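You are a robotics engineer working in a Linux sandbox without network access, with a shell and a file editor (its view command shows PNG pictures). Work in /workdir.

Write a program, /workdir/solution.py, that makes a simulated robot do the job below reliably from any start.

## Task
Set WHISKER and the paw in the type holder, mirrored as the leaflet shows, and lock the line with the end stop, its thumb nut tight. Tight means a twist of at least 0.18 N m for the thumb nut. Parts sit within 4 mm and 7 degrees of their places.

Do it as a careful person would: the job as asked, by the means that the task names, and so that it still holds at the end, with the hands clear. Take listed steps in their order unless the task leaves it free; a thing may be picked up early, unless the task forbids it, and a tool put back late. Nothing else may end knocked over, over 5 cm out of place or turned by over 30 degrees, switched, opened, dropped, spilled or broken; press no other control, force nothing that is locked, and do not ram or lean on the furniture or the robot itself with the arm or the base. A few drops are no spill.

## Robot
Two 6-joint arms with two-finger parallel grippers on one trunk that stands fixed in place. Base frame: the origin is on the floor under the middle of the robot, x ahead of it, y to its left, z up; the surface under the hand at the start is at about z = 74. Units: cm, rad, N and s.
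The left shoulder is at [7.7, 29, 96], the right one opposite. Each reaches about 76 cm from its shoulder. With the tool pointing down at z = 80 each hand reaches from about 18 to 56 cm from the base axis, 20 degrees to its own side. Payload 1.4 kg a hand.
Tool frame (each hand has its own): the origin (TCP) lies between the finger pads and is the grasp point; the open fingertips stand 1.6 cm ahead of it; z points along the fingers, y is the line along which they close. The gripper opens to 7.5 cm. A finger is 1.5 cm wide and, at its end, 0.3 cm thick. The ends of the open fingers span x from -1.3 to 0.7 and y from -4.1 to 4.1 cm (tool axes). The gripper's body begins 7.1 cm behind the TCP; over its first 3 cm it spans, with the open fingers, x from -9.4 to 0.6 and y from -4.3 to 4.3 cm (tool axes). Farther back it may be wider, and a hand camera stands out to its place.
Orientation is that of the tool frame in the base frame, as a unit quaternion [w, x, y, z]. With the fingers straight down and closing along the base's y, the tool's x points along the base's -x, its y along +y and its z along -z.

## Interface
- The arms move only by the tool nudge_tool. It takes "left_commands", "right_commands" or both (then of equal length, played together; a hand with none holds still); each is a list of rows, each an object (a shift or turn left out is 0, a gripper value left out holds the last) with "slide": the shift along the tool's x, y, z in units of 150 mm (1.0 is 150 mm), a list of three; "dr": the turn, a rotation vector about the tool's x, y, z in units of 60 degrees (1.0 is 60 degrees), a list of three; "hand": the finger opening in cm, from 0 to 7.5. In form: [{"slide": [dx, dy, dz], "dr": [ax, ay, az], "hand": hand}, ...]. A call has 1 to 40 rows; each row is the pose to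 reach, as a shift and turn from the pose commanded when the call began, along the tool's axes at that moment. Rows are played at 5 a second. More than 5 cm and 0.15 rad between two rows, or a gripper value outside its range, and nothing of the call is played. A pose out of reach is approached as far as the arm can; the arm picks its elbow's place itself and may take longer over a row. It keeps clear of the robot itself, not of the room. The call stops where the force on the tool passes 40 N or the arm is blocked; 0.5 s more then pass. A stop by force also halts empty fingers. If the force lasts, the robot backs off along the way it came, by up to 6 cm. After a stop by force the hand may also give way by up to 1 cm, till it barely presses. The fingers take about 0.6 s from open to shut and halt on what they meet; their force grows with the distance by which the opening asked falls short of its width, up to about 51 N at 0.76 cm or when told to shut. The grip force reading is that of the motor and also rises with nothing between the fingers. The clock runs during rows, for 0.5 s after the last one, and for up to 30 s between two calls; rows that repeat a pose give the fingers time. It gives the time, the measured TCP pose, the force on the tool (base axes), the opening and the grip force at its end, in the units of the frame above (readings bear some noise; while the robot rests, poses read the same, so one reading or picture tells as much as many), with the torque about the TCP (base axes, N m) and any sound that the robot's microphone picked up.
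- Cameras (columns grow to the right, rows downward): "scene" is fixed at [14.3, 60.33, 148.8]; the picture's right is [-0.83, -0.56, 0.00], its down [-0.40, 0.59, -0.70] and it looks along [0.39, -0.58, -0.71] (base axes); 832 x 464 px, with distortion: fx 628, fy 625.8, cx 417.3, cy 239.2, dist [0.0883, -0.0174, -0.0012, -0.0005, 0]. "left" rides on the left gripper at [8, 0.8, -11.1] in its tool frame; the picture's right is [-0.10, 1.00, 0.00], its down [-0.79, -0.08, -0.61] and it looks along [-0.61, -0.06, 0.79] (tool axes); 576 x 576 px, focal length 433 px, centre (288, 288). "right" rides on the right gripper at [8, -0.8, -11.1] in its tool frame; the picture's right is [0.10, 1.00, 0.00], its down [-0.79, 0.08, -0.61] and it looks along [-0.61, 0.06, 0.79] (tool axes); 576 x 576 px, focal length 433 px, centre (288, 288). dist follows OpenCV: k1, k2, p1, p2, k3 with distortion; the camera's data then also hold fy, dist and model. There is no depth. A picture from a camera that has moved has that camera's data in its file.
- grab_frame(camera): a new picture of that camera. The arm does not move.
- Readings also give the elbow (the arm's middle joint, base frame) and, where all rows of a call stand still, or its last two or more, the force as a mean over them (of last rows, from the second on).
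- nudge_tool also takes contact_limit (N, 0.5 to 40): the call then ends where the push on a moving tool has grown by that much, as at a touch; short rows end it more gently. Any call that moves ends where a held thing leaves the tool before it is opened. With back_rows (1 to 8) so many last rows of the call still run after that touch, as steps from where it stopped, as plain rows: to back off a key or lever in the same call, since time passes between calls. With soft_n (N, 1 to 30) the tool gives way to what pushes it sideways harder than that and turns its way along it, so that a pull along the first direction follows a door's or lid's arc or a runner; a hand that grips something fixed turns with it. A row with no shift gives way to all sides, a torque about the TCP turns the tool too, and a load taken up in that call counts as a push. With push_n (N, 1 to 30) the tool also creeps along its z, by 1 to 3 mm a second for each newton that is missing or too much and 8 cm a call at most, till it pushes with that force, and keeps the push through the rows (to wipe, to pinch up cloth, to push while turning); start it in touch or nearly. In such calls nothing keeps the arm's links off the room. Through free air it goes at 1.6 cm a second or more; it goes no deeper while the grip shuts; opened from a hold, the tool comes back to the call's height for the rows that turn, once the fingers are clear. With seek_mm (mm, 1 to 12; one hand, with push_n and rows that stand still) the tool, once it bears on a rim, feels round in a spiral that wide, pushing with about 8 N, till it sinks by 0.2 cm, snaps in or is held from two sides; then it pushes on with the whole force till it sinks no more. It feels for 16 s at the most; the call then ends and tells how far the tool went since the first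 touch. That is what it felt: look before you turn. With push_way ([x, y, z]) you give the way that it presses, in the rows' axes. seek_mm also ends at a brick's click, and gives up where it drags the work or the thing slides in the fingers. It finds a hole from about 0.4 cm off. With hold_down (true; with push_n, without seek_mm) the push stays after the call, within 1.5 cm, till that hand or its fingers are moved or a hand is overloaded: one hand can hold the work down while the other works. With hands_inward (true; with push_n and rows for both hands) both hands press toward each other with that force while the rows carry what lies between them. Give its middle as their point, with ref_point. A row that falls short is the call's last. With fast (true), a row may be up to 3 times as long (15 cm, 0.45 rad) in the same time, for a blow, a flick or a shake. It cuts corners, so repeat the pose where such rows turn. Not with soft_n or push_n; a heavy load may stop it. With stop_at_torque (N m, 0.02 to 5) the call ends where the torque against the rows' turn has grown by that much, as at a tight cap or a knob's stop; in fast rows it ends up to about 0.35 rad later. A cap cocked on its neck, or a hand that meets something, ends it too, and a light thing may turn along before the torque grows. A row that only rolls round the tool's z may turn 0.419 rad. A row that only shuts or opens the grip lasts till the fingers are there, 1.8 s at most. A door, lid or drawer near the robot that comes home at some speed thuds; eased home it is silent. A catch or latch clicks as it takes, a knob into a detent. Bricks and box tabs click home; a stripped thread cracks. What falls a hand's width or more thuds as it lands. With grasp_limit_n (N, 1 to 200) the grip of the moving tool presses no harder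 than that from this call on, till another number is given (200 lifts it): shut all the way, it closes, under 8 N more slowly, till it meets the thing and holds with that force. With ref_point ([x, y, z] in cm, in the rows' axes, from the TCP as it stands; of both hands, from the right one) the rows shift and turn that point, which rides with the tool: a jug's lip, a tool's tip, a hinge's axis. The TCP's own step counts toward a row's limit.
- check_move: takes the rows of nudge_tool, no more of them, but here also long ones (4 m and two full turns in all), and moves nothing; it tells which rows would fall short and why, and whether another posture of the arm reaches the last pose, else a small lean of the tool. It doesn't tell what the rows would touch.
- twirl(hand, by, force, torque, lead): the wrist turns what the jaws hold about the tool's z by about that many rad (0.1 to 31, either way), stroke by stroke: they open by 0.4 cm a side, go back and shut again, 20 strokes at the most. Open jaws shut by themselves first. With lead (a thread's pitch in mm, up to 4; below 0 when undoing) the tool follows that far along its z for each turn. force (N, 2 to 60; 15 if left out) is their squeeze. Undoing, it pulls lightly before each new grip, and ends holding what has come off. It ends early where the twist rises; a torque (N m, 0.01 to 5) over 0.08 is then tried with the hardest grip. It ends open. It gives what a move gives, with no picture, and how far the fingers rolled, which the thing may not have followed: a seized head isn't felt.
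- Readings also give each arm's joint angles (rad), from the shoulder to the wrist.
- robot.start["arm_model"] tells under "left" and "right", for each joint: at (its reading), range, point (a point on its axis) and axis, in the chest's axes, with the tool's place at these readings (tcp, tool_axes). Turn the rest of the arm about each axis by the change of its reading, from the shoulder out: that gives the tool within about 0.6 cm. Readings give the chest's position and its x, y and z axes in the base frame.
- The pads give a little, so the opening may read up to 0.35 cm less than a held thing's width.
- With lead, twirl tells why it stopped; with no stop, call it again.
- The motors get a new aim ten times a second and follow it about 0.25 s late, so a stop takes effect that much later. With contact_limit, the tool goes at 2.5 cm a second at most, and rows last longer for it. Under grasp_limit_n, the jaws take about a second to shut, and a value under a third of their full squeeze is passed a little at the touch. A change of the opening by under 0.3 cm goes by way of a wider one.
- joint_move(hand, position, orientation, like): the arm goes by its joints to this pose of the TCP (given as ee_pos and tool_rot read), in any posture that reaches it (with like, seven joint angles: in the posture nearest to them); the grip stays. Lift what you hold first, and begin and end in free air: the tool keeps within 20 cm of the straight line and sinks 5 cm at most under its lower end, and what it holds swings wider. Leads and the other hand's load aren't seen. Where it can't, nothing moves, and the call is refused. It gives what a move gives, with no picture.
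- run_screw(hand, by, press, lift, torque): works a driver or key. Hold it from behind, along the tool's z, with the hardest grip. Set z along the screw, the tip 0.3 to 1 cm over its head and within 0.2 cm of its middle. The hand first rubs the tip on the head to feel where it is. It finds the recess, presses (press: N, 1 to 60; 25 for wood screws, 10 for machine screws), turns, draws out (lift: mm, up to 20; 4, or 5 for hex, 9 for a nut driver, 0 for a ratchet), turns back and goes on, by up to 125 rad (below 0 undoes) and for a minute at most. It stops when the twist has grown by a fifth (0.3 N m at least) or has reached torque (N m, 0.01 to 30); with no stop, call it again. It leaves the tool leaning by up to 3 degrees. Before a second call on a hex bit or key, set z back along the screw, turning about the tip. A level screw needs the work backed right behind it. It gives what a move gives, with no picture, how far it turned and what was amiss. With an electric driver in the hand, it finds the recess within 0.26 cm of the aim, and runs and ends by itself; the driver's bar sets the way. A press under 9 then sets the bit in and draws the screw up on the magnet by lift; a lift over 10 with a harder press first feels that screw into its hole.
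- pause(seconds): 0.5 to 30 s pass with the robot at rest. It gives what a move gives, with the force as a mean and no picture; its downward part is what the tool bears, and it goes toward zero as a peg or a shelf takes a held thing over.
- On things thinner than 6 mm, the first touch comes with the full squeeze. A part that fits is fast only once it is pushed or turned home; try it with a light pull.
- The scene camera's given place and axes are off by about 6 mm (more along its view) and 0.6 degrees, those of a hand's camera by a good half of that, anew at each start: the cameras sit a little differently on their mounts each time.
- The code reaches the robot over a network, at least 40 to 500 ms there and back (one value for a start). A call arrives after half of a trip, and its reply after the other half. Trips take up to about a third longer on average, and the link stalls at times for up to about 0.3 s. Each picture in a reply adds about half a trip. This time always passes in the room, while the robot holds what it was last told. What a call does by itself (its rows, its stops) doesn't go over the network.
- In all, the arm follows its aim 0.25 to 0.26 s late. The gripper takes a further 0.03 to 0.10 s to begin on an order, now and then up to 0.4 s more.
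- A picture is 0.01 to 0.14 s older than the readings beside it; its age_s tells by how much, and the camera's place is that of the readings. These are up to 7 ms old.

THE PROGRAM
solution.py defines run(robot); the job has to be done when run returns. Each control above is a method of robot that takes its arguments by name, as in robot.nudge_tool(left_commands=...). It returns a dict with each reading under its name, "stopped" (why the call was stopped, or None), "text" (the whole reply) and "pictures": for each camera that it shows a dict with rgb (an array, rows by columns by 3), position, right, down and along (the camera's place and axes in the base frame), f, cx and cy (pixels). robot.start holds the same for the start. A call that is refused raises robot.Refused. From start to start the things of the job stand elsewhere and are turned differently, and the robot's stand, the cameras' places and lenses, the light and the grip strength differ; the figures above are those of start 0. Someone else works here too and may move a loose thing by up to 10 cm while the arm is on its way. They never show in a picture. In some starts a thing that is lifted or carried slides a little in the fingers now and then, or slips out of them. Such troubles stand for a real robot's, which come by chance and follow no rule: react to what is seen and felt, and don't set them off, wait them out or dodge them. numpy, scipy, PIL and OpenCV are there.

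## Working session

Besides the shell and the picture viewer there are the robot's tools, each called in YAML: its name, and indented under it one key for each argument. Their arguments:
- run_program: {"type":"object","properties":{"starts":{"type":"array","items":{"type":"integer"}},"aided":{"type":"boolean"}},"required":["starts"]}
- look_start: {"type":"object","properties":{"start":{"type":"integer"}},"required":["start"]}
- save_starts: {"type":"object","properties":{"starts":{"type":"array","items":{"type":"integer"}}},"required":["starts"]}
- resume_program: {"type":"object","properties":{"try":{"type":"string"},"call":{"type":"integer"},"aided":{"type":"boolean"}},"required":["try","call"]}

Start 0 reads:
t: 0.0
left_ee_pos: [30.79, 12.33, 95.8]
left_tool_rot: [-0.002, 0.008, 1.0, -0.005]
left_wrist_force: [0.2, -0.3, -0.6]
left_wrist_torque: [-0.01, 0.0, -0.01]
left_grip_width: 7.51
left_gripper_force: 0.0
left_joint angles: [0.541, 0.265, 0.0, 1.613, 1.262, 1.56, 0.525]
left_elbow: [13.61, 25.4, 121.52]
right_ee_pos: [34.2, -19.39, 95.77]
right_tool_rot: [-0.003, -0.004, 1.0, 0.006]
right_wrist_force: [-0.3, 0.4, -0.1]
right_wrist_torque: [0.01, 0.0, 0.05]
right_grip_width: 7.51
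right_gripper_force: 0.1
right_joint angles: [0.309, 0.274, 0.0, 1.602, 1.267, 1.557, 0.302]
right_elbow: [14.69, -27.19, 121.39]
chest position: [-0.02, -0.0, 96.01]
chest axes: [[1.0, -0.0002, 0.0], [0.0002, 1.0, 0.0], [0.0, 0.0, 1.0]]
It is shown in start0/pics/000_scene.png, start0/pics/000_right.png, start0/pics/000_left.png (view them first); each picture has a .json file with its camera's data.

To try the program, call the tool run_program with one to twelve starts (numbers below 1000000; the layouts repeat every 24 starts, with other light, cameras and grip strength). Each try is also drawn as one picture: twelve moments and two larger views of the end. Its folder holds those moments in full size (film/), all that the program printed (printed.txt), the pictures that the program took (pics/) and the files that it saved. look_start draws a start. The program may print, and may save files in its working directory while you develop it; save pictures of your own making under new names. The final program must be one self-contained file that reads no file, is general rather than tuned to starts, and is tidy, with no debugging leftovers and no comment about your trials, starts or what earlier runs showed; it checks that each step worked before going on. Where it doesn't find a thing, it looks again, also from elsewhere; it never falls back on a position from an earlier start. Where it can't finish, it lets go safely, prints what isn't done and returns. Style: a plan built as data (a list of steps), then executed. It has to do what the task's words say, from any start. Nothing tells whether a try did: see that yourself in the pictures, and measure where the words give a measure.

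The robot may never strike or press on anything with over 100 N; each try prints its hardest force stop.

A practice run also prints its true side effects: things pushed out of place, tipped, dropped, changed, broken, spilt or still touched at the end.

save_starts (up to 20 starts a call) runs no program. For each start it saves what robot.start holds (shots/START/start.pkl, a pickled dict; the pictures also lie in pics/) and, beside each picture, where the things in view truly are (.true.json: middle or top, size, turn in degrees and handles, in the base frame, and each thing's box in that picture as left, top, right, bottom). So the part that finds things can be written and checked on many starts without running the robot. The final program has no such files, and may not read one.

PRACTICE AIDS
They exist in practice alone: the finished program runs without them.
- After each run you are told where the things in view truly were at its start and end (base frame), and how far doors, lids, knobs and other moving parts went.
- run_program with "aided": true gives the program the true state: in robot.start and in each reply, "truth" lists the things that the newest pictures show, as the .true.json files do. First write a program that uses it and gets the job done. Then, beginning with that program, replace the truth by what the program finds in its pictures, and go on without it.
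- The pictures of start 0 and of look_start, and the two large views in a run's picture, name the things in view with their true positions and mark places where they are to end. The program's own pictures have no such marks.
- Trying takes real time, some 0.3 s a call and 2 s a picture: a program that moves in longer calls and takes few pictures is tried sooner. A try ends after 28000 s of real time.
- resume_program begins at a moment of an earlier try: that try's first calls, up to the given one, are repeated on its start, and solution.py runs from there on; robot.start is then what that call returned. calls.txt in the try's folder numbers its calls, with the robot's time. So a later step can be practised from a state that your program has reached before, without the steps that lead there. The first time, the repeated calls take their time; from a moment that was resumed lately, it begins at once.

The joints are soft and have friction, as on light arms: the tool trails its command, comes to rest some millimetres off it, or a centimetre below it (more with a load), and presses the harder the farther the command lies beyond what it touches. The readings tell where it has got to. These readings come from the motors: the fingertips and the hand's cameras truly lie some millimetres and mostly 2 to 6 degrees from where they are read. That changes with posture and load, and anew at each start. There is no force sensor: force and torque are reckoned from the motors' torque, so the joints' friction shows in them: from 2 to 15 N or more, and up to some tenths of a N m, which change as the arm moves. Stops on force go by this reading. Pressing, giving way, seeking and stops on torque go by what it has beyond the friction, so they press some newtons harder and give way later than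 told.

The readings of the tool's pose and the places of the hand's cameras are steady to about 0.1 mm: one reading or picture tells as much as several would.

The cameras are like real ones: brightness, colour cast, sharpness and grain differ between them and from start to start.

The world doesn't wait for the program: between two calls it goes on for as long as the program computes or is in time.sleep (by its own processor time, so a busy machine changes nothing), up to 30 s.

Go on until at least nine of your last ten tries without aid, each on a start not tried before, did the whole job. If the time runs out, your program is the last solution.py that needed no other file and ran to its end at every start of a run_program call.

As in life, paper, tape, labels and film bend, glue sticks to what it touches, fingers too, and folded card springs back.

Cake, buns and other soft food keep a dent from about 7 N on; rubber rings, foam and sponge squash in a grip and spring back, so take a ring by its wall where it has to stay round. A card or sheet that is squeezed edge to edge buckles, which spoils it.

```bash
cd /workdir; ls -laR . | head -50; for f in start0/pics/*.json; do echo $f; cat $f; echo; done; nproc; python3 --version; pip list 2>/dev/null
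```

```text
.:
total 16
drwxr-xr-x  4 agent agent 4096 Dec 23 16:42 .
drwxr-xr-x 22 root  root  4096 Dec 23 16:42 ..
drwxr-xr-x  2 agent agent 4096 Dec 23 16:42 pics
drwxr-xr-x  3 agent agent 4096 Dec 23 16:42 start0

./pics:
total 8
drwxr-xr-x 2 agent agent 4096 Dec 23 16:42 .
drwxr-xr-x 4 agent agent 4096 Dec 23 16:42 ..

./start0:
total 12
drwxr-xr-x 3 agent agent 4096 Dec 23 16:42 .
drwxr-xr-x 4 agent agent 4096 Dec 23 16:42 ..
drwxr-xr-x 2 agent agent 4096 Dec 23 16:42 pics

./start0/pics:
total 1336
drwxr-xr-x 2 agent agent   4096 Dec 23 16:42 .
drwxr-xr-x 3 agent agent   4096 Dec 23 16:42 ..
-rw-r--r-- 1 agent agent    197 Jan  1  1970 000_left.json
-rw-r--r-- 1 agent agent 370424 Jan  1  1970 000_left.png
-rw-r--r-- 1 agent agent    193 Jan  1  1970 000_right.json
-rw-r--r-- 1 agent agent 423950 Jan  1  1970 000_right.png
-rw-r--r-- 1 agent agent    275 Jan  1  1970 000_scene.json
-rw-r--r-- 1 agent agent 546065 Jan  1  1970 000_scene.png
start0/pics/000_left.json
{"position": [22.8, 13.31, 106.95], "right": [0.1153, 0.9933, -0.0114], "down": [0.7874, -0.0844, 0.6106], "along": [0.6056, -0.0793, -0.7918], "f": 433.3, "cx": 288.0, "cy": 288.0, "age_s": 0.038}
start0/pics/000_right.json
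{"position": [26.26, -20.4, 106.81], "right": [-0.1024, 0.9947, 0.0134], "down": [0.7899, 0.0731, 0.609], "along": [0.6047, 0.073, -0.793], "f": 433.3, "cx": 288.0, "cy": 288.0, "age_s": 0.048}
start0/pics/000_scene.json
{"position": [14.3, 60.33, 148.8], "right": [-0.8264, -0.5631, 0.0], "down": [-0.4023, 0.5903, -0.6998], "along": [0.3941, -0.5783, -0.7144], "f": 628.0, "cx": 417.3, "cy": 239.2, "fy": 625.8, "dist": [0.0883, -0.0174, -0.0012, -0.0005, 0], "model": "radial", "age_s": 0.124}
2
Python 3.13.15
```

View /workdir/start0/pics/000_scene.png

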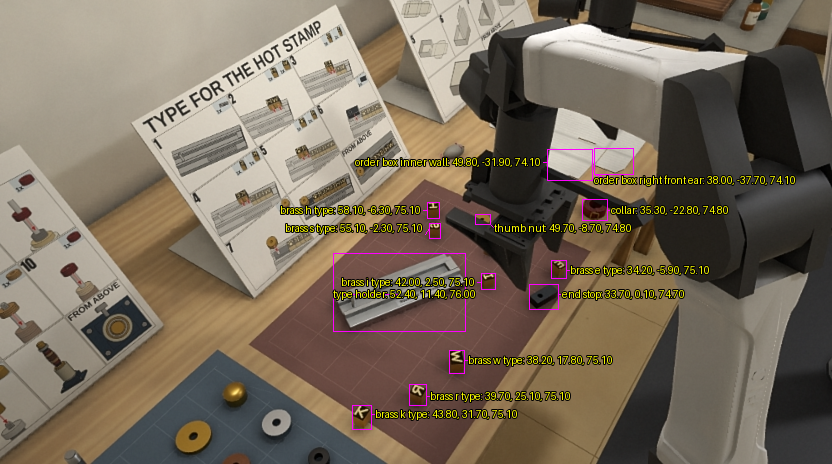

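View /workdir/start0/pics/000_right.png

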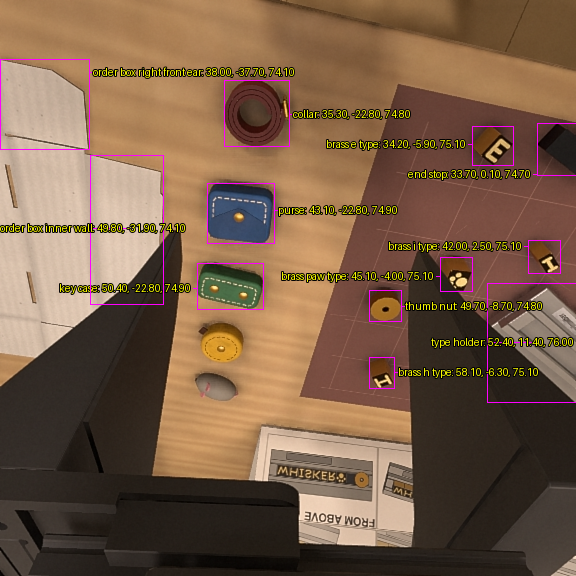

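View /workdir/start0/pics/000_left.png

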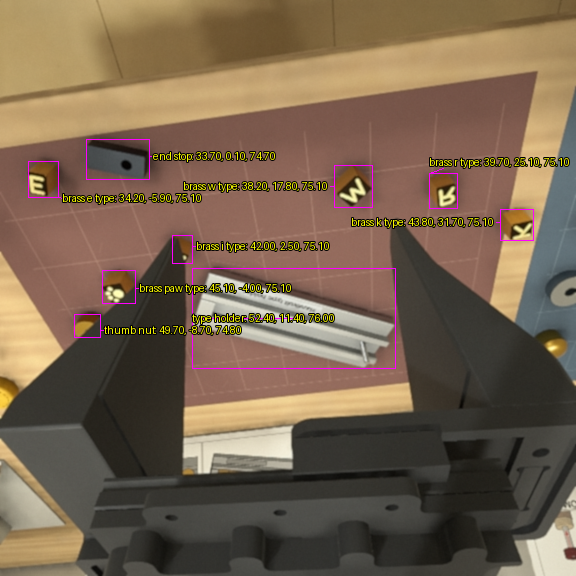

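save_starts:
  starts: [0,1,2,3,4,5,6,7,8,9,10,11,12,13,14,15,16,17,18,19]

```text
shots/0: start.pkl, pics/000_scene.true.json, pics/000_right.true.json, pics/000_left.true.json
shots/1: start.pkl, pics/000_scene.true.json, pics/000_right.true.json, pics/000_left.true.json
shots/2: start.pkl, pics/000_scene.true.json, pics/000_right.true.json, pics/000_left.true.json
shots/3: start.pkl, pics/000_scene.true.json, pics/000_right.true.json, pics/000_left.true.json
shots/4: start.pkl, pics/000_scene.true.json, pics/000_right.true.json, pics/000_left.true.json
shots/5: start.pkl, pics/000_scene.true.json, pics/000_right.true.json, pics/000_left.true.json
shots/6: start.pkl, pics/000_scene.true.json, pics/000_right.true.json, pics/000_left.true.json
shots/7: start.pkl, pics/000_scene.true.json, pics/000_right.true.json, pics/000_left.true.json
shots/8: start.pkl, pics/000_scene.true.json, pics/000_right.true.json, pics/000_left.true.json
shots/9: start.pkl, pics/000_scene.true.json, pics/000_right.true.json, pics/000_left.true.json
shots/10: start.pkl, pics/000_scene.true.json, pics/000_right.true.json, pics/000_left.true.json
shots/11: start.pkl, pics/000_scene.true.json, pics/000_right.true.json, pics/000_left.true.json
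shots/12: start.pkl, pics/000_scene.true.json, pics/000_right.true.json, pics/000_left.true.json
shots/13: start.pkl, pics/000_scene.true.json, pics/000_right.true.json, pics/000_left.true.json
shots/14: start.pkl, pics/000_scene.true.json, pics/000_right.true.json, pics/000_left.true.json
shots/15: start.pkl, pics/000_scene.true.json, pics/000_right.true.json, pics/000_left.true.json
shots/16: start.pkl, pics/000_scene.true.json, pics/000_right.true.json, pics/000_left.true.json
shots/17: start.pkl, pics/000_scene.true.json, pics/000_right.true.json, pics/000_left.true.json
shots/18: start.pkl, pics/000_scene.true.json, pics/000_right.true.json, pics/000_left.true.json
shots/19: start.pkl, pics/000_scene.true.json, pics/000_right.true.json, pics/000_left.true.json
```

save_starts:
  starts: [20,21,22,23]

```text
shots/20: start.pkl, pics/000_scene.true.json, pics/000_right.true.json, pics/000_left.true.json
shots/21: start.pkl, pics/000_scene.true.json, pics/000_right.true.json, pics/000_left.true.json
shots/22: start.pkl, pics/000_scene.true.json, pics/000_right.true.json, pics/000_left.true.json
shots/23: start.pkl, pics/000_scene.true.json, pics/000_right.true.json, pics/000_left.true.json
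```

```bash
cd /workdir; ls shots/0/pics; cat shots/0/pics/000_scene.true.json; echo; cat shots/0/pics/000_left.true.json; echo; python3 -c "
import pickle, numpy as np, scipy, cv2, PIL
print(np.__version__, scipy.__version__, cv2.__version__, PIL.__version__)
d=pickle.load(open('shots/0/start.pkl','rb'))
for k,v in d.items():
    if k=='pictures':
        for c,p in v.items(): print(c,{a:(b if a!='rgb' else b.shape) for a,b in p.items()})
    else: print(k, v)
"; free -g; which gcc g++ cc; python3 -c "import torch" ; python3 -c "import sklearn"; python3 -c "import matplotlib"; python3 -c "import mujoco"
```

```text
000_left.json
000_left.png
000_left.true.json
000_right.json
000_right.png
000_right.true.json
000_scene.json
000_scene.png
000_scene.true.json
{"time_s": 0.0, "things": [{"name": "type holder", "centre": [52.4, 11.4, 76.0], "size": [19.4, 6.8, 4.0], "yaw": -118.0, "tilt": 0, "foot_top_z": [74.0, 78.0], "box": [333, 253, 465, 331]}, {"name": "brass w type", "centre": [38.2, 17.8, 75.1], "size": [2.2, 1.8, 2.3], "yaw": 130.0, "tilt": 0, "foot_top_z": [74.0, 76.3], "box": [449, 350, 464, 373]}, {"name": "brass h type", "centre": [58.1, -6.3, 75.1], "size": [1.7, 1.8, 2.3], "yaw": -51.0, "tilt": 0, "foot_top_z": [74.0, 76.3], "box": [427, 202, 439, 218]}, {"name": "brass i type", "centre": [42.0, 2.5, 75.1], "size": [1.1, 1.8, 2.3], "yaw": 142.0, "tilt": 0, "foot_top_z": [74.0, 76.3], "box": [481, 273, 495, 289]}, {"name": "brass s type", "centre": [55.1, -2.3, 75.1], "size": [1.4, 1.8, 2.3], "yaw": -60.0, "tilt": 0, "foot_top_z": [74.0, 76.3], "box": [429, 223, 440, 238]}, {"name": "brass k type", "centre": [43.8, 31.7, 75.1], "size": [1.6, 1.8, 2.3], "yaw": 6.0, "tilt": 0, "foot_top_z": [74.0, 76.3], "box": [352, 405, 371, 429]}, {"name": "brass e type", "centre":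 [34.2, -5.9, 75.1], "size": [1.3, 1.8, 2.3], "yaw": -112.0, "tilt": 0, "foot_top_z": [74.0, 76.3], "box": [551, 260, 566, 278]}, {"name": "brass r type", "centre": [39.7, 25.1, 75.1], "size": [1.5, 1.8, 2.3], "yaw": -81.0, "tilt": 0, "foot_top_z": [74.0, 76.3], "box": [409, 384, 426, 405]}, {"name": "brass paw type", "centre": [45.1, -4.0, 75.1], "size": [2.0, 1.8, 2.3], "yaw": -176.0, "tilt": 0, "foot_top_z": [74.0, 76.3]}, {"name": "end stop", "centre": [33.7, 0.1, 74.7], "size": [4.2, 1.8, 1.4], "yaw": -111.0, "tilt": 0, "foot_top_z": [74.0, 75.4], "box": [529, 284, 558, 309]}, {"name": "thumb nut", "centre": [49.7, -8.7, 74.8], "size": [2.7, 2.7, 1.6], "yaw": 34.0, "tilt": 0, "foot_top_z": [74.0, 75.6], "box": [475, 214, 490, 224]}, {"name": "collar", "centre": [35.3, -22.8, 74.8], "size": [4.2, 4.0, 1.7], "yaw": 110.0, "tilt": 0, "foot_top_z": [74.0, 75.7], "box": [582, 199, 607, 220]}, {"name": "purse", "centre": [43.1, -22.8, 74.9], "size": [5.0, 4.2, 1.9], "yaw": -86.0, "tilt": 0, "foot_top_z": [74.0, 75.9]}, {"name": "key case", "centre": [50.4, -22.8, 74.9], "size": [5.6, 3.0, 1.8], "yaw": -95.0, "tilt": 0, "foot_top_z": [74.0, 75.8]}, {"name": "order box right front ear", "centre": [38.0, -37.7, 74.1], "handles": [[38.4, -35.5, 74.1]], "moves": "turns", "axis": [1.0, 0.0, 0.0], "pivot": [37.9, -40.7, 74.1], "now": -0.0, "shut_open": [90.0, 0.0], "box": [594, 148, 633, 174]}, {"name": "order box inner wall", "centre": [49.8, -31.9, 74.1], "handles": [[49.8, -30.0, 74.1]], "moves": "turns", "axis": [1.0, 0.0, 0.0], "pivot": [49.8, -34.6, 74.1], "now": -0.0, "shut_open": [90.0, 0.0], "box": [547, 149, 592, 180]}]}
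{"time_s": 0.0, "things": [{"name": "type holder", "centre": [52.4, 11.4, 76.0], "size": [19.4, 6.8, 4.0], "yaw": -118.0, "tilt": 0, "foot_top_z": [74.0, 78.0], "box": [192, 268, 395, 368]}, {"name": "brass w type", "centre": [38.2, 17.8, 75.1], "size": [2.2, 1.8, 2.3], "yaw": 130.0, "tilt": 0, "foot_top_z": [74.0, 76.3], "box": [334, 165, 372, 207]}, {"name": "brass h type", "centre": [58.1, -6.3, 75.1], "size": [1.7, 1.8, 2.3], "yaw": -51.0, "tilt": 0, "foot_top_z": [74.0, 76.3]}, {"name": "brass i type", "centre": [42.0, 2.5, 75.1], "size": [1.1, 1.8, 2.3], "yaw": 142.0, "tilt": 0, "foot_top_z": [74.0, 76.3], "box": [172, 235, 192, 263]}, {"name": "brass s type", "centre": [55.1, -2.3, 75.1], "size": [1.4, 1.8, 2.3], "yaw": -60.0, "tilt": 0, "foot_top_z": [74.0, 76.3]}, {"name": "brass k type", "centre": [43.8, 31.7, 75.1], "size": [1.6, 1.8, 2.3], "yaw": 6.0, "tilt": 0, "foot_top_z": [74.0, 76.3], "box": [500, 209, 533, 240]}, {"name": "brass e type", "centre": [34.2, -5.9, 75.1], "size": [1.3, 1.8, 2.3], "yaw": -112.0, "tilt": 0, "foot_top_z": [74.0, 76.3], "box": [28, 161, 58, 197]}, {"name": "brass r type", "centre": [39.7, 25.1, 75.1], "size": [1.5, 1.8, 2.3], "yaw": -81.0, "tilt": 0, "foot_top_z": [74.0, 76.3], "box": [429, 173, 457, 208]}, {"name": "brass paw type", "centre": [45.1, -4.0, 75.1], "size": [2.0, 1.8, 2.3], "yaw": -176.0, "tilt": 0, "foot_top_z": [74.0, 76.3], "box": [102, 270, 135, 303]}, {"name": "end stop", "centre": [33.7, 0.1, 74.7], "size": [4.2, 1.8, 1.4], "yaw": -111.0, "tilt": 0, "foot_top_z": [74.0, 75.4], "box": [86, 139, 149, 179]}, {"name": "thumb nut", "centre": [49.7, -8.7, 74.8], "size": [2.7, 2.7, 1.6], "yaw": 34.0, "tilt": 0, "foot_top_z": [74.0, 75.6], "box": [74, 314, 100, 337]}, {"name": "collar", "centre": [35.3, -22.8, 74.8],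 "size": [4.2, 4.0, 1.7], "yaw": 110.0, "tilt": 0, "foot_top_z": [74.0, 75.7]}, {"name": "purse", "centre": [43.1, -22.8, 74.9], "size": [5.0, 4.2, 1.9], "yaw": -86.0, "tilt": 0, "foot_top_z": [74.0, 75.9]}, {"name": "key case", "centre": [50.4, -22.8, 74.9], "size": [5.6, 3.0, 1.8], "yaw": -95.0, "tilt": 0, "foot_top_z": [74.0, 75.8]}, {"name": "order box right front ear", "centre": [38.0, -37.7, 74.1], "handles": [[38.4, -35.5, 74.1]], "moves": "turns", "axis": [1.0, 0.0, 0.0], "pivot": [37.9, -40.7, 74.1], "now": -0.0, "shut_open": [90.0, 0.0]}, {"name": "order box inner wall", "centre": [49.8, -31.9, 74.1], "handles": [[49.8, -30.0, 74.1]], "moves": "turns", "axis": [1.0, 0.0, 0.0], "pivot": [49.8, -34.6, 74.1], "now": -0.0, "shut_open": [90.0, 0.0]}]}
2.3.5 1.16.1 4.12.0 12.3.0
stopped None
text t: 0.0
left_ee_pos: [30.79, 12.33, 95.8]
left_tool_rot: [-0.002, 0.008, 1.0, -0.005]
left_wrist_force: [0.2, -0.3, -0.6]
left_wrist_torque: [-0.01, 0.0, -0.01]
left_grip_width: 7.51
left_gripper_force: 0.0
left_joint angles: [0.541, 0.265, 0.0, 1.613, 1.262, 1.56, 0.525]
left_elbow: [13.61, 25.4, 121.52]
right_ee_pos: [34.2, -19.39, 95.77]
right_tool_rot: [-0.003, -0.004, 1.0, 0.006]
right_wrist_force: [-0.3, 0.4, -0.1]
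right_wrist_torque: [0.01, 0.0, 0.05]
right_grip_width: 7.51
right_gripper_force: 0.1
right_joint angles: [0.309, 0.274, 0.0, 1.602, 1.267, 1.557, 0.302]
right_elbow: [14.69, -27.19, 121.39]
chest position: [-0.02, -0.0, 96.01]
chest axes: [[1.0, -0.0002, 0.0], [0.0002, 1.0, 0.0], [0.0, 0.0, 1.0]]
t 0.0
left_ee_pos [30.79, 12.33, 95.8]
left_tool_rot [-0.002, 0.008, 1.0, -0.005]
left_wrist_force [0.2, -0.3, -0.6]
left_wrist_torque [-0.01, 0.0, -0.01]
left_grip_width 7.51
left_gripper_force 0.0
left_joint angles [0.541, 0.265, 0.0, 1.613, 1.262, 1.56, 0.525]
left_elbow [13.61, 25.4, 121.52]
right_ee_pos [34.2, -19.39, 95.77]
right_tool_rot [-0.003, -0.004, 1.0, 0.006]
right_wrist_force [-0.3, 0.4, -0.1]
right_wrist_torque [0.01, 0.0, 0.05]
right_grip_width 7.51
right_gripper_force 0.1
right_joint angles [0.309, 0.274, 0.0, 1.602, 1.267, 1.557, 0.302]
right_elbow [14.69, -27.19, 121.39]
chest position [-0.02, -0.0, 96.01]
chest axes [[1.0, -0.0002, 0.0], [0.0002, 1.0, 0.0], [0.0, 0.0, 1.0]]
scene {'position': array([ 14.3 ,  60.33, 148.8 ]), 'right': array([-0.8264, -0.5631,  0.    ]), 'down': array([-0.4023,  0.5903, -0.6998]), 'along': array([ 0.3941, -0.5783, -0.7144]), 'f': 628.0, 'cx': 417.3, 'cy': 239.2, 'fy': 625.8, 'dist': array([ 0.0883, -0.0174, -0.0012, -0.0005,  0.    ]), 'model': 'radial', 'age_s': 0.124, 'rgb': (464, 832, 3)}
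right {'position': array([ 26.26, -20.4 , 106.81]), 'right': array([-0.1024,  0.9947,  0.0134]), 'down': array([0.7899, 0.0731, 0.609 ]), 'along': array([ 0.6047,  0.073 , -0.793 ]), 'f': 433.3, 'cx': 288.0, 'cy': 288.0, 'age_s': 0.048, 'rgb': (576, 576, 3)}
left {'position': array([ 22.8 ,  13.31, 106.95]), 'right': array([ 0.1153,  0.9933, -0.0114]), 'down': array([ 0.7874, -0.0844,  0.6106]), 'along': array([ 0.6056, -0.0793, -0.7918]), 'f': 433.3, 'cx': 288.0, 'cy': 288.0, 'age_s': 0.038, 'rgb': (576, 576, 3)}
arm_model {'left': {'at': [0.54105, 0.26512, 0.0, 1.61216, 1.26117, 1.55998, 0.525], 'range': [[-2.58309, 3.01942], [-1.53589, 2.05949], [0.0, 0.0], [0.03491, 3.05433], [-1.53589, 1.53589], [0.03491, 3.10669], [-2.05949, 2.05949]], 'point': [[6.0, 30.0, -4.09], [7.71, 28.97, 0.0], [7.71, 28.97, 0.0], [13.64, 25.41, 25.48], [35.21, 12.44, 23.81], [38.62, 10.4, 16.42], [35.22, 12.39, 12.88]], 'axis': [[0.0, 0.0, -1.0], [0.5151, 0.8571, 0.0], [0.0, 0.0, 0.0], [0.5151, 0.8571, 0.0], [0.5151, 0.8571, 0.0], [0.8571, -0.5151, 0.0031], [0.0029, 0.0109, 0.9999]], 'slides': [False, False, False, False, False, False, False], 'tcp': [30.79, 12.32, -0.21], 'tool_axes': [[-0.9999, 0.0161, 0.0027], [0.0161, 0.9998, -0.0109], [-0.0029, -0.0109, -0.9999]]}, 'right': {'at': [0.3091, 0.27419, 0.0, 1.60169, 1.26693, 1.55683, 0.30212], 'range': [[-2.58309, 3.01942], [-1.53589, 2.05949], [0.0, 0.0], [0.03491, 3.05433], [-1.53589, 1.53589], [0.03491, 3.10669], [-2.05949, 2.05949]], 'point': [[6.0, -30.0, -4.09], [7.9, -29.39, 0.0], [7.9, -29.39, 0.0], [14.71, -27.22, 25.41], [38.69, -19.56, 23.78], [42.45, -18.36, 16.37], [38.67, -19.52, 12.85]], 'axis': [[0.0, 0.0, 1.0], [-0.3042, 0.9526, 0.0], [0.0, 0.0, 0.0], [-0.3042, 0.9526, 0.0], [-0.3042, 0.9526, 0.0], [-0.9526, -0.3042, 0.0012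], [-0.0054, 0.013, -0.9999]], 'slides': [False, False, False, False, False, False, False], 'tcp': [34.19, -19.38, -0.23], 'tool_axes': [[-1.0, -0.007, 0.0053], [-0.0069, 0.9999, 0.0131], [-0.0054, 0.013, -0.9999]]}}
               total        used        free      shared  buff/cache   available
Mem:               3           0           3           0           0           3
Swap:              0           0           0which: no gcc in (/usr/local/sbin:/usr/local/bin:/usr/sbin:/usr/bin:/sbin:/bin)
which: no g++ in (/usr/local/sbin:/usr/local/bin:/usr/sbin:/usr/bin:/sbin:/bin)
which: no cc in (/usr/local/sbin:/usr/local/bin:/usr/sbin:/usr/bin:/sbin:/bin)
Traceback (most recent call last):
  File "<string>", line 1, in <module>
    import torch
ModuleNotFoundError: No module named 'torch'
Traceback (most recent call last):
  File "<string>", line 1, in <module>
    import sklearn
ModuleNotFoundError: No module named 'sklearn'
Traceback (most recent call last):
  File "<string>", line 1, in <module>
    import matplotlib
ModuleNotFoundError: No module named 'matplotlib'
```

View /workdir/shots/0/pics/000_scene.png

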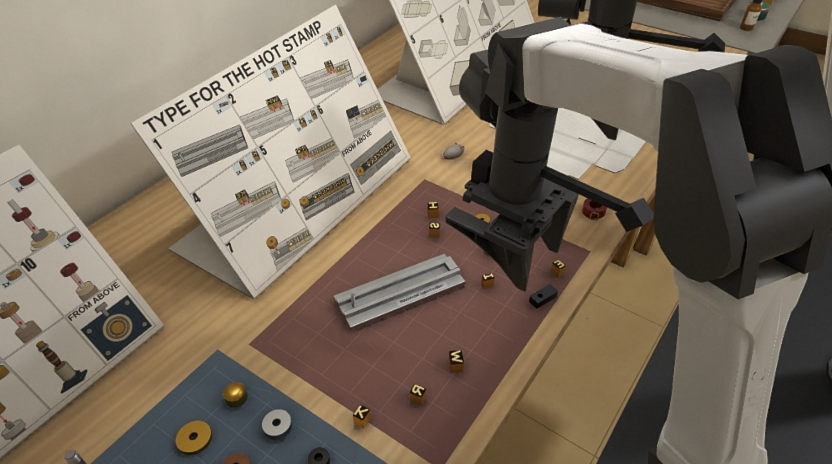

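```bash
cd /workdir; mkdir -p tools view; cat > tools/summ.py <<'E'
import json,pickle,numpy as np,cv2
for s in range(24):
    T={}
    for c in ['scene','left','right']:
        for t in json.load(open(f'shots/{s}/pics/000_{c}.true.json'))['things']:
            T[t['name']]=t
    d=pickle.load(open(f'shots/{s}/start.pkl','rb'))
    print(s, 'L',d['left_ee_pos'],'R',d['right_ee_pos'], 'cam',d['pictures']['scene']['position'], d['chest position'])
    print('   ',' '.join(f"{n.replace('brass ','').replace(' type','')}:({t['centre'][0]:.0f},{t['centre'][1]:.0f},{t.get('yaw',0):.0f})" for n,t in T.items() if 'brass' in n or n in('type holder','end stop','thumb nut')), T['type holder']['foot_top_z'],T['type holder']['size'])
for k in range(2):
  ims=[cv2.imread(f'shots/{s}/pics/000_scene.png') for s in range(12*k,12*k+12)]
  ims=[cv2.resize(i,(624,348),interpolation=cv2.INTER_AREA) for i in ims]
  cv2.imwrite(f'view/scenes{k}.png',np.vstack([np.hstack(ims[i*3:i*3+3]) for i in range(4)]))
E
python3 tools/summ.py
```

```text
0 L [30.79, 12.33, 95.8] R [34.2, -19.39, 95.77] cam [ 14.3   60.33 148.8 ] [-0.02, -0.0, 96.01]
    type holder:(52,11,-118) w:(38,18,130) h:(58,-6,-51) i:(42,2,142) s:(55,-2,-60) k:(44,32,6) e:(34,-6,-112) r:(40,25,-81) paw:(45,-4,-176) end stop:(34,0,-111) thumb nut:(50,-9,34) [74.0, 78.0] [19.4, 6.8, 4.0]
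1 L [32.87, 22.16, 95.6] R [26.23, -7.42, 98.32] cam [ 24.66  69.93 155.26] [0.02, 0.02, 95.99]
    type holder:(53,16,-91) w:(49,3,-19) h:(37,-8,-163) i:(34,36,-55) s:(50,-1,117) k:(48,30,-16) e:(62,9,-170) r:(36,18,-171) paw:(32,13,-61) end stop:(65,15,39) thumb nut:(32,-0,-146) [74.0, 78.0] [19.4, 6.8, 4.0]
2 L [27.76, 44.32, 95.5] R [34.82, -18.51, 95.81] cam [ 10.1   16.13 171.17] [-0.01, -0.01, 96.01]
    type holder:(54,-10,-85) w:(47,20,-87) h:(37,-14,-49) i:(36,10,-90) s:(33,-13,63) k:(27,6,42) e:(40,22,37) r:(58,22,176) paw:(38,3,113) end stop:(30,25,-92) thumb nut:(36,-6,128) [74.0, 78.0] [19.4, 6.8, 4.0]
3 L [30.26, 13.5, 100.86] R [26.23, -46.09, 100.43] cam [ 13.51 -36.41 174.86] [-0.02, -0.0, 96.0]
    type holder:(43,3,-136) w:(36,18,-100) h:(32,22,-84) i:(54,2,-155) s:(51,-13,-14) k:(48,21,51) e:(30,-4,-119) r:(36,-18,11) paw:(27,1,78) end stop:(44,-20,-47) thumb nut:(37,-11,30) [74.0, 78.0] [19.4, 6.8, 4.0]
4 L [34.25, 19.58, 95.75] R [28.04, -43.37, 98.04] cam [-13.91 -45.13 162.41] [-0.0, 0.01, 95.99]
    type holder:(40,15,-111) w:(28,36,47) h:(52,14,179) i:(29,28,22) k:(53,32,89) e:(45,-2,121) r:(44,30,138) paw:(31,6,-109) end stop:(52,19,-122) thumb nut:(39,-2,-64) [74.0, 78.0] [19.4, 6.8, 4.0]
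5 L [29.25, 31.88, 95.71] R [27.01, -2.18, 95.81] cam [ 11.36  86.42 132.19] [0.0, 0.0, 96.01]
    type holder:(46,32,178) w:(41,16,-35) h:(45,3,-6) i:(41,48,-80) s:(44,22,141) k:(32,12,107) e:(62,6,11) r:(32,34,-84) paw:(63,23,-117) end stop:(36,41,22) thumb nut:(59,11,120) [74.0, 78.0] [19.4, 6.8, 4.0]
6 L [28.6, 27.1, 101.18] R [26.32, -5.4, 95.8] cam [ 39.81  82.83 137.75] [0.0, 0.0, 96.01]
    type holder:(58,20,-84) w:(51,27,-107) h:(59,1,129) i:(42,20,3) s:(42,7,-46) k:(44,26,-16) e:(54,36,-94) r:(46,21,-149) paw:(65,4,65) end stop:(62,35,176) thumb nut:(47,16,40) [74.0, 78.0] [19.4, 6.8, 4.0]
7 L [30.76, 30.17, 95.68] R [26.89, -3.55, 95.8] cam [  4.36 -47.69 187.24] [0.01, 0.0, 96.0]
    type holder:(56,24,1) w:(41,33,-166) h:(58,15,-68) i:(66,6,-89) s:(49,6,178) k:(39,45,-111) e:(54,16,-91) r:(32,42,-168) paw:(37,-10,67) end stop:(48,13,-43) thumb nut:(58,31,157) [74.0, 78.0] [19.4, 6.8, 4.0]
8 L [29.05, 56.08, 95.82] R [26.47, -7.78, 101.56] cam [ 24.98  21.61 177.17] [-0.0, 0.02, 96.01]
    type holder:(54,8,97) w:(45,11,-151) h:(64,-6,103) i:(52,30,140) s:(37,12,71) k:(32,8,-114) e:(59,25,101) r:(39,16,92) paw:(45,1,-74) end stop:(40,35,-32) thumb nut:(65,6,-90) [74.0, 78.0] [19.4, 6.8, 4.0]
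9 L [32.61, 22.63, 98.41] R [29.17, -40.91, 95.4] cam [ 39.15  73.25 139.89] [-0.0, 0.0, 95.99]
    type holder:(66,22,62) w:(51,16,-4) h:(51,28,101) i:(42,14,97) s:(49,3,-150) k:(46,36,-23) e:(50,21,149) r:(45,27,-85) paw:(64,1,-148) end stop:(50,-5,77) thumb nut:(55,1,73) [74.0, 78.0] [19.4, 6.8, 4.0]
10 L [27.78, 28.18, 102.75] R [30.07, -39.19, 95.38] cam [  0.71  -8.27 173.86] [-0.02, 0.0, 96.0]
    type holder:(48,16,101) w:(38,-4,11) h:(31,20,146) i:(42,34,77) s:(29,-5,110) k:(40,10,-43) e:(58,4,137) r:(60,10,-95) paw:(37,31,38) end stop:(50,-3,65) thumb nut:(58,17,-86) [74.0, 78.0] [19.4, 6.8, 4.0]
11 L [32.56, 22.45, 95.71] R [28.05, -42.85, 97.95] cam [ -5.32  63.12 125.07] [-0.01, 0.0, 96.0]
    type holder:(50,9,119) w:(41,-3,91) h:(48,-8,-174) i:(45,-4,48) s:(36,-2,-6) e:(34,-6,73) r:(28,21,81) paw:(35,9,-95) end stop:(36,17,-99) thumb nut:(30,31,-51) [74.0, 78.0] [19.4, 6.8, 4.0]
12 L [28.99, 17.08, 101.82] R [26.83, -5.38, 95.76] cam [ 11.33  74.16 132.07] [0.01, 0.02, 96.01]
    type holder:(50,-1,82) w:(41,28,-110) h:(48,27,-128) i:(30,-8,113) s:(59,-1,-170) k:(40,10,52) e:(41,6,75) r:(46,34,-29) paw:(36,13,-174) end stop:(49,16,-118) thumb nut:(28,-2,-154) [74.0, 78.0] [19.4, 6.8, 4.0]
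13 L [28.24, 27.92, 98.74] R [26.79, -4.61, 95.72] cam [ 40.41 -39.86 157.84] [-0.01, -0.0, 96.01]
    type holder:(52,15,-22) w:(40,25,126) h:(34,27,-40) i:(32,22,23) s:(48,3,-59) k:(60,36,-56) e:(34,-4,-50) r:(62,40,112) paw:(33,4,-92) end stop:(40,2,-13) thumb nut:(46,33,-133) [74.0, 78.0] [19.4, 6.8, 4.0]
14 L [24.13, 48.44, 99.86] R [30.83, -12.13, 95.73] cam [ 48.76 -51.75 140.57] [0.0, -0.0, 96.0]
    type holder:(61,18,-93) w:(47,13,-69) h:(64,2,110) i:(46,-6,175) s:(46,-12,-73) k:(43,16,-19) e:(42,3,64) r:(53,33,147) paw:(68,16,-38) end stop:(52,13,86) thumb nut:(50,4,-175) [74.0, 78.0] [19.4, 6.8, 4.0]
15 L [28.0, 44.1, 98.15] R [29.73, -15.12, 98.83] cam [ 20.83  57.45 163.29] [0.02, 0.01, 96.0]
    type holder:(60,-13,-82) w:(63,11,74) h:(38,-12,119) i:(45,15,-13) s:(52,-22,-175) k:(49,4,105) e:(54,20,77) r:(70,18,-124) paw:(38,-3,65) end stop:(41,5,-2) thumb nut:(56,3,153) [74.0, 78.0] [19.4, 6.8, 4.0]
16 L [26.36, 58.24, 95.75] R [32.21, -8.29, 95.84] cam [ 15.74  28.92 171.44] [0.0, -0.02, 95.98]
    type holder:(41,28,43) w:(50,41,125) h:(47,-6,20) i:(44,17,-157) s:(27,12,166) k:(28,18,17) e:(48,-2,81) r:(56,39,-27) paw:(53,13,121) end stop:(32,6,0) thumb nut:(28,-2,-32) [74.0, 78.0] [19.4, 6.8, 4.0]
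17 L [30.78, 53.98, 95.99] R [31.05, -11.67, 95.84] cam [ 31.03  20.27 172.81] [0.01, 0.01, 96.0]
    type holder:(45,3,168) w:(45,27,89) h:(46,17,88) i:(39,25,168) s:(60,-1,-14) k:(36,40,-73) e:(57,12,32) r:(40,15,-7) paw:(61,4,-64) end stop:(62,20,-175) thumb nut:(51,-9,-33) [74.0, 78.0] [19.4, 6.8, 4.0]
18 L [27.24, 28.92, 95.67] R [30.49, -38.1, 95.6] cam [ 32.37 -62.54 152.58] [0.01, 0.01, 95.99]
    type holder:(60,16,69) w:(50,10,-14) h:(49,24,22) i:(42,26,76) s:(56,31,-5) k:(65,33,-163) e:(50,16,-169) r:(73,25,128) paw:(55,0,-84) end stop:(48,30,104) thumb nut:(49,40,72) [74.0, 78.0] [19.4, 6.8, 4.0]
19 L [34.86, 18.37, 95.77] R [31.9, -8.85, 95.83] cam [ 12.89  71.12 140.13] [0.01, -0.0, 95.98]
    type holder:(48,3,91) w:(60,15,131) h:(41,-4,-145) i:(38,21,3) s:(28,8,-9) k:(34,10,-64) e:(32,-12,119) r:(39,6,-53) paw:(26,0,127) end stop:(43,23,-133) thumb nut:(34,26,-15) [74.0, 78.0] [19.4, 6.8, 4.0]
20 L [23.99, 48.95, 100.89] R [28.22, -43.46, 98.05] cam [ 24.06 -53.92 167.86] [0.0, -0.01, 96.01]
    type holder:(46,7,-176) w:(45,41,-38) h:(39,24,177) i:(58,15,-49) s:(44,21,-39) k:(40,15,-60) e:(49,-10,-120) r:(56,24,-14) paw:(60,2,-5) end stop:(47,29,-140) thumb nut:(59,-5,-11) [74.0, 78.0] [19.4, 6.8, 4.0]
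21 L [34.58, 19.1, 95.74] R [26.02, -7.32, 97.87] cam [ 17.4    2.95 176.14] [-0.02, 0.01, 96.02]
    type holder:(38,6,86) w:(34,26,-138) h:(28,30,163) i:(47,-0,-28) s:(48,10,89) k:(28,1,82) e:(51,-4,-80) r:(42,20,-58) paw:(29,18,66) end stop:(54,17,2) thumb nut:(42,-16,135) [74.0, 78.0] [19.4, 6.8, 4.0]
22 L [36.79, 23.4, 95.69] R [27.03, -44.75, 95.44] cam [ 33.05 -14.05 176.3 ] [0.0, -0.01, 95.99]
    type holder:(57,3,-88) w:(44,20,130) h:(54,-16,-43) i:(49,-10,108) s:(65,1,-127) k:(59,19,-164) e:(46,14,-2) r:(47,0,-126) paw:(45,-4,-43) end stop:(70,6,-59) thumb nut:(50,24,142) [74.0, 78.0] [19.4, 6.8, 4.0]
23 L [29.26, 26.64, 95.68] R [26.96, -0.69, 95.84] cam [ 29.12  79.91 134.04] [-0.01, 0.01, 96.01]
    type holder:(49,4,102) w:(38,16,54) h:(64,11,80) i:(47,21,149) s:(35,27,5) k:(54,28,-86) e:(40,11,-160) r:(51,22,78) paw:(60,15,-13) end stop:(35,7,-84) thumb nut:(46,26,-42) [74.0, 78.0] [19.4, 6.8, 4.0]
```

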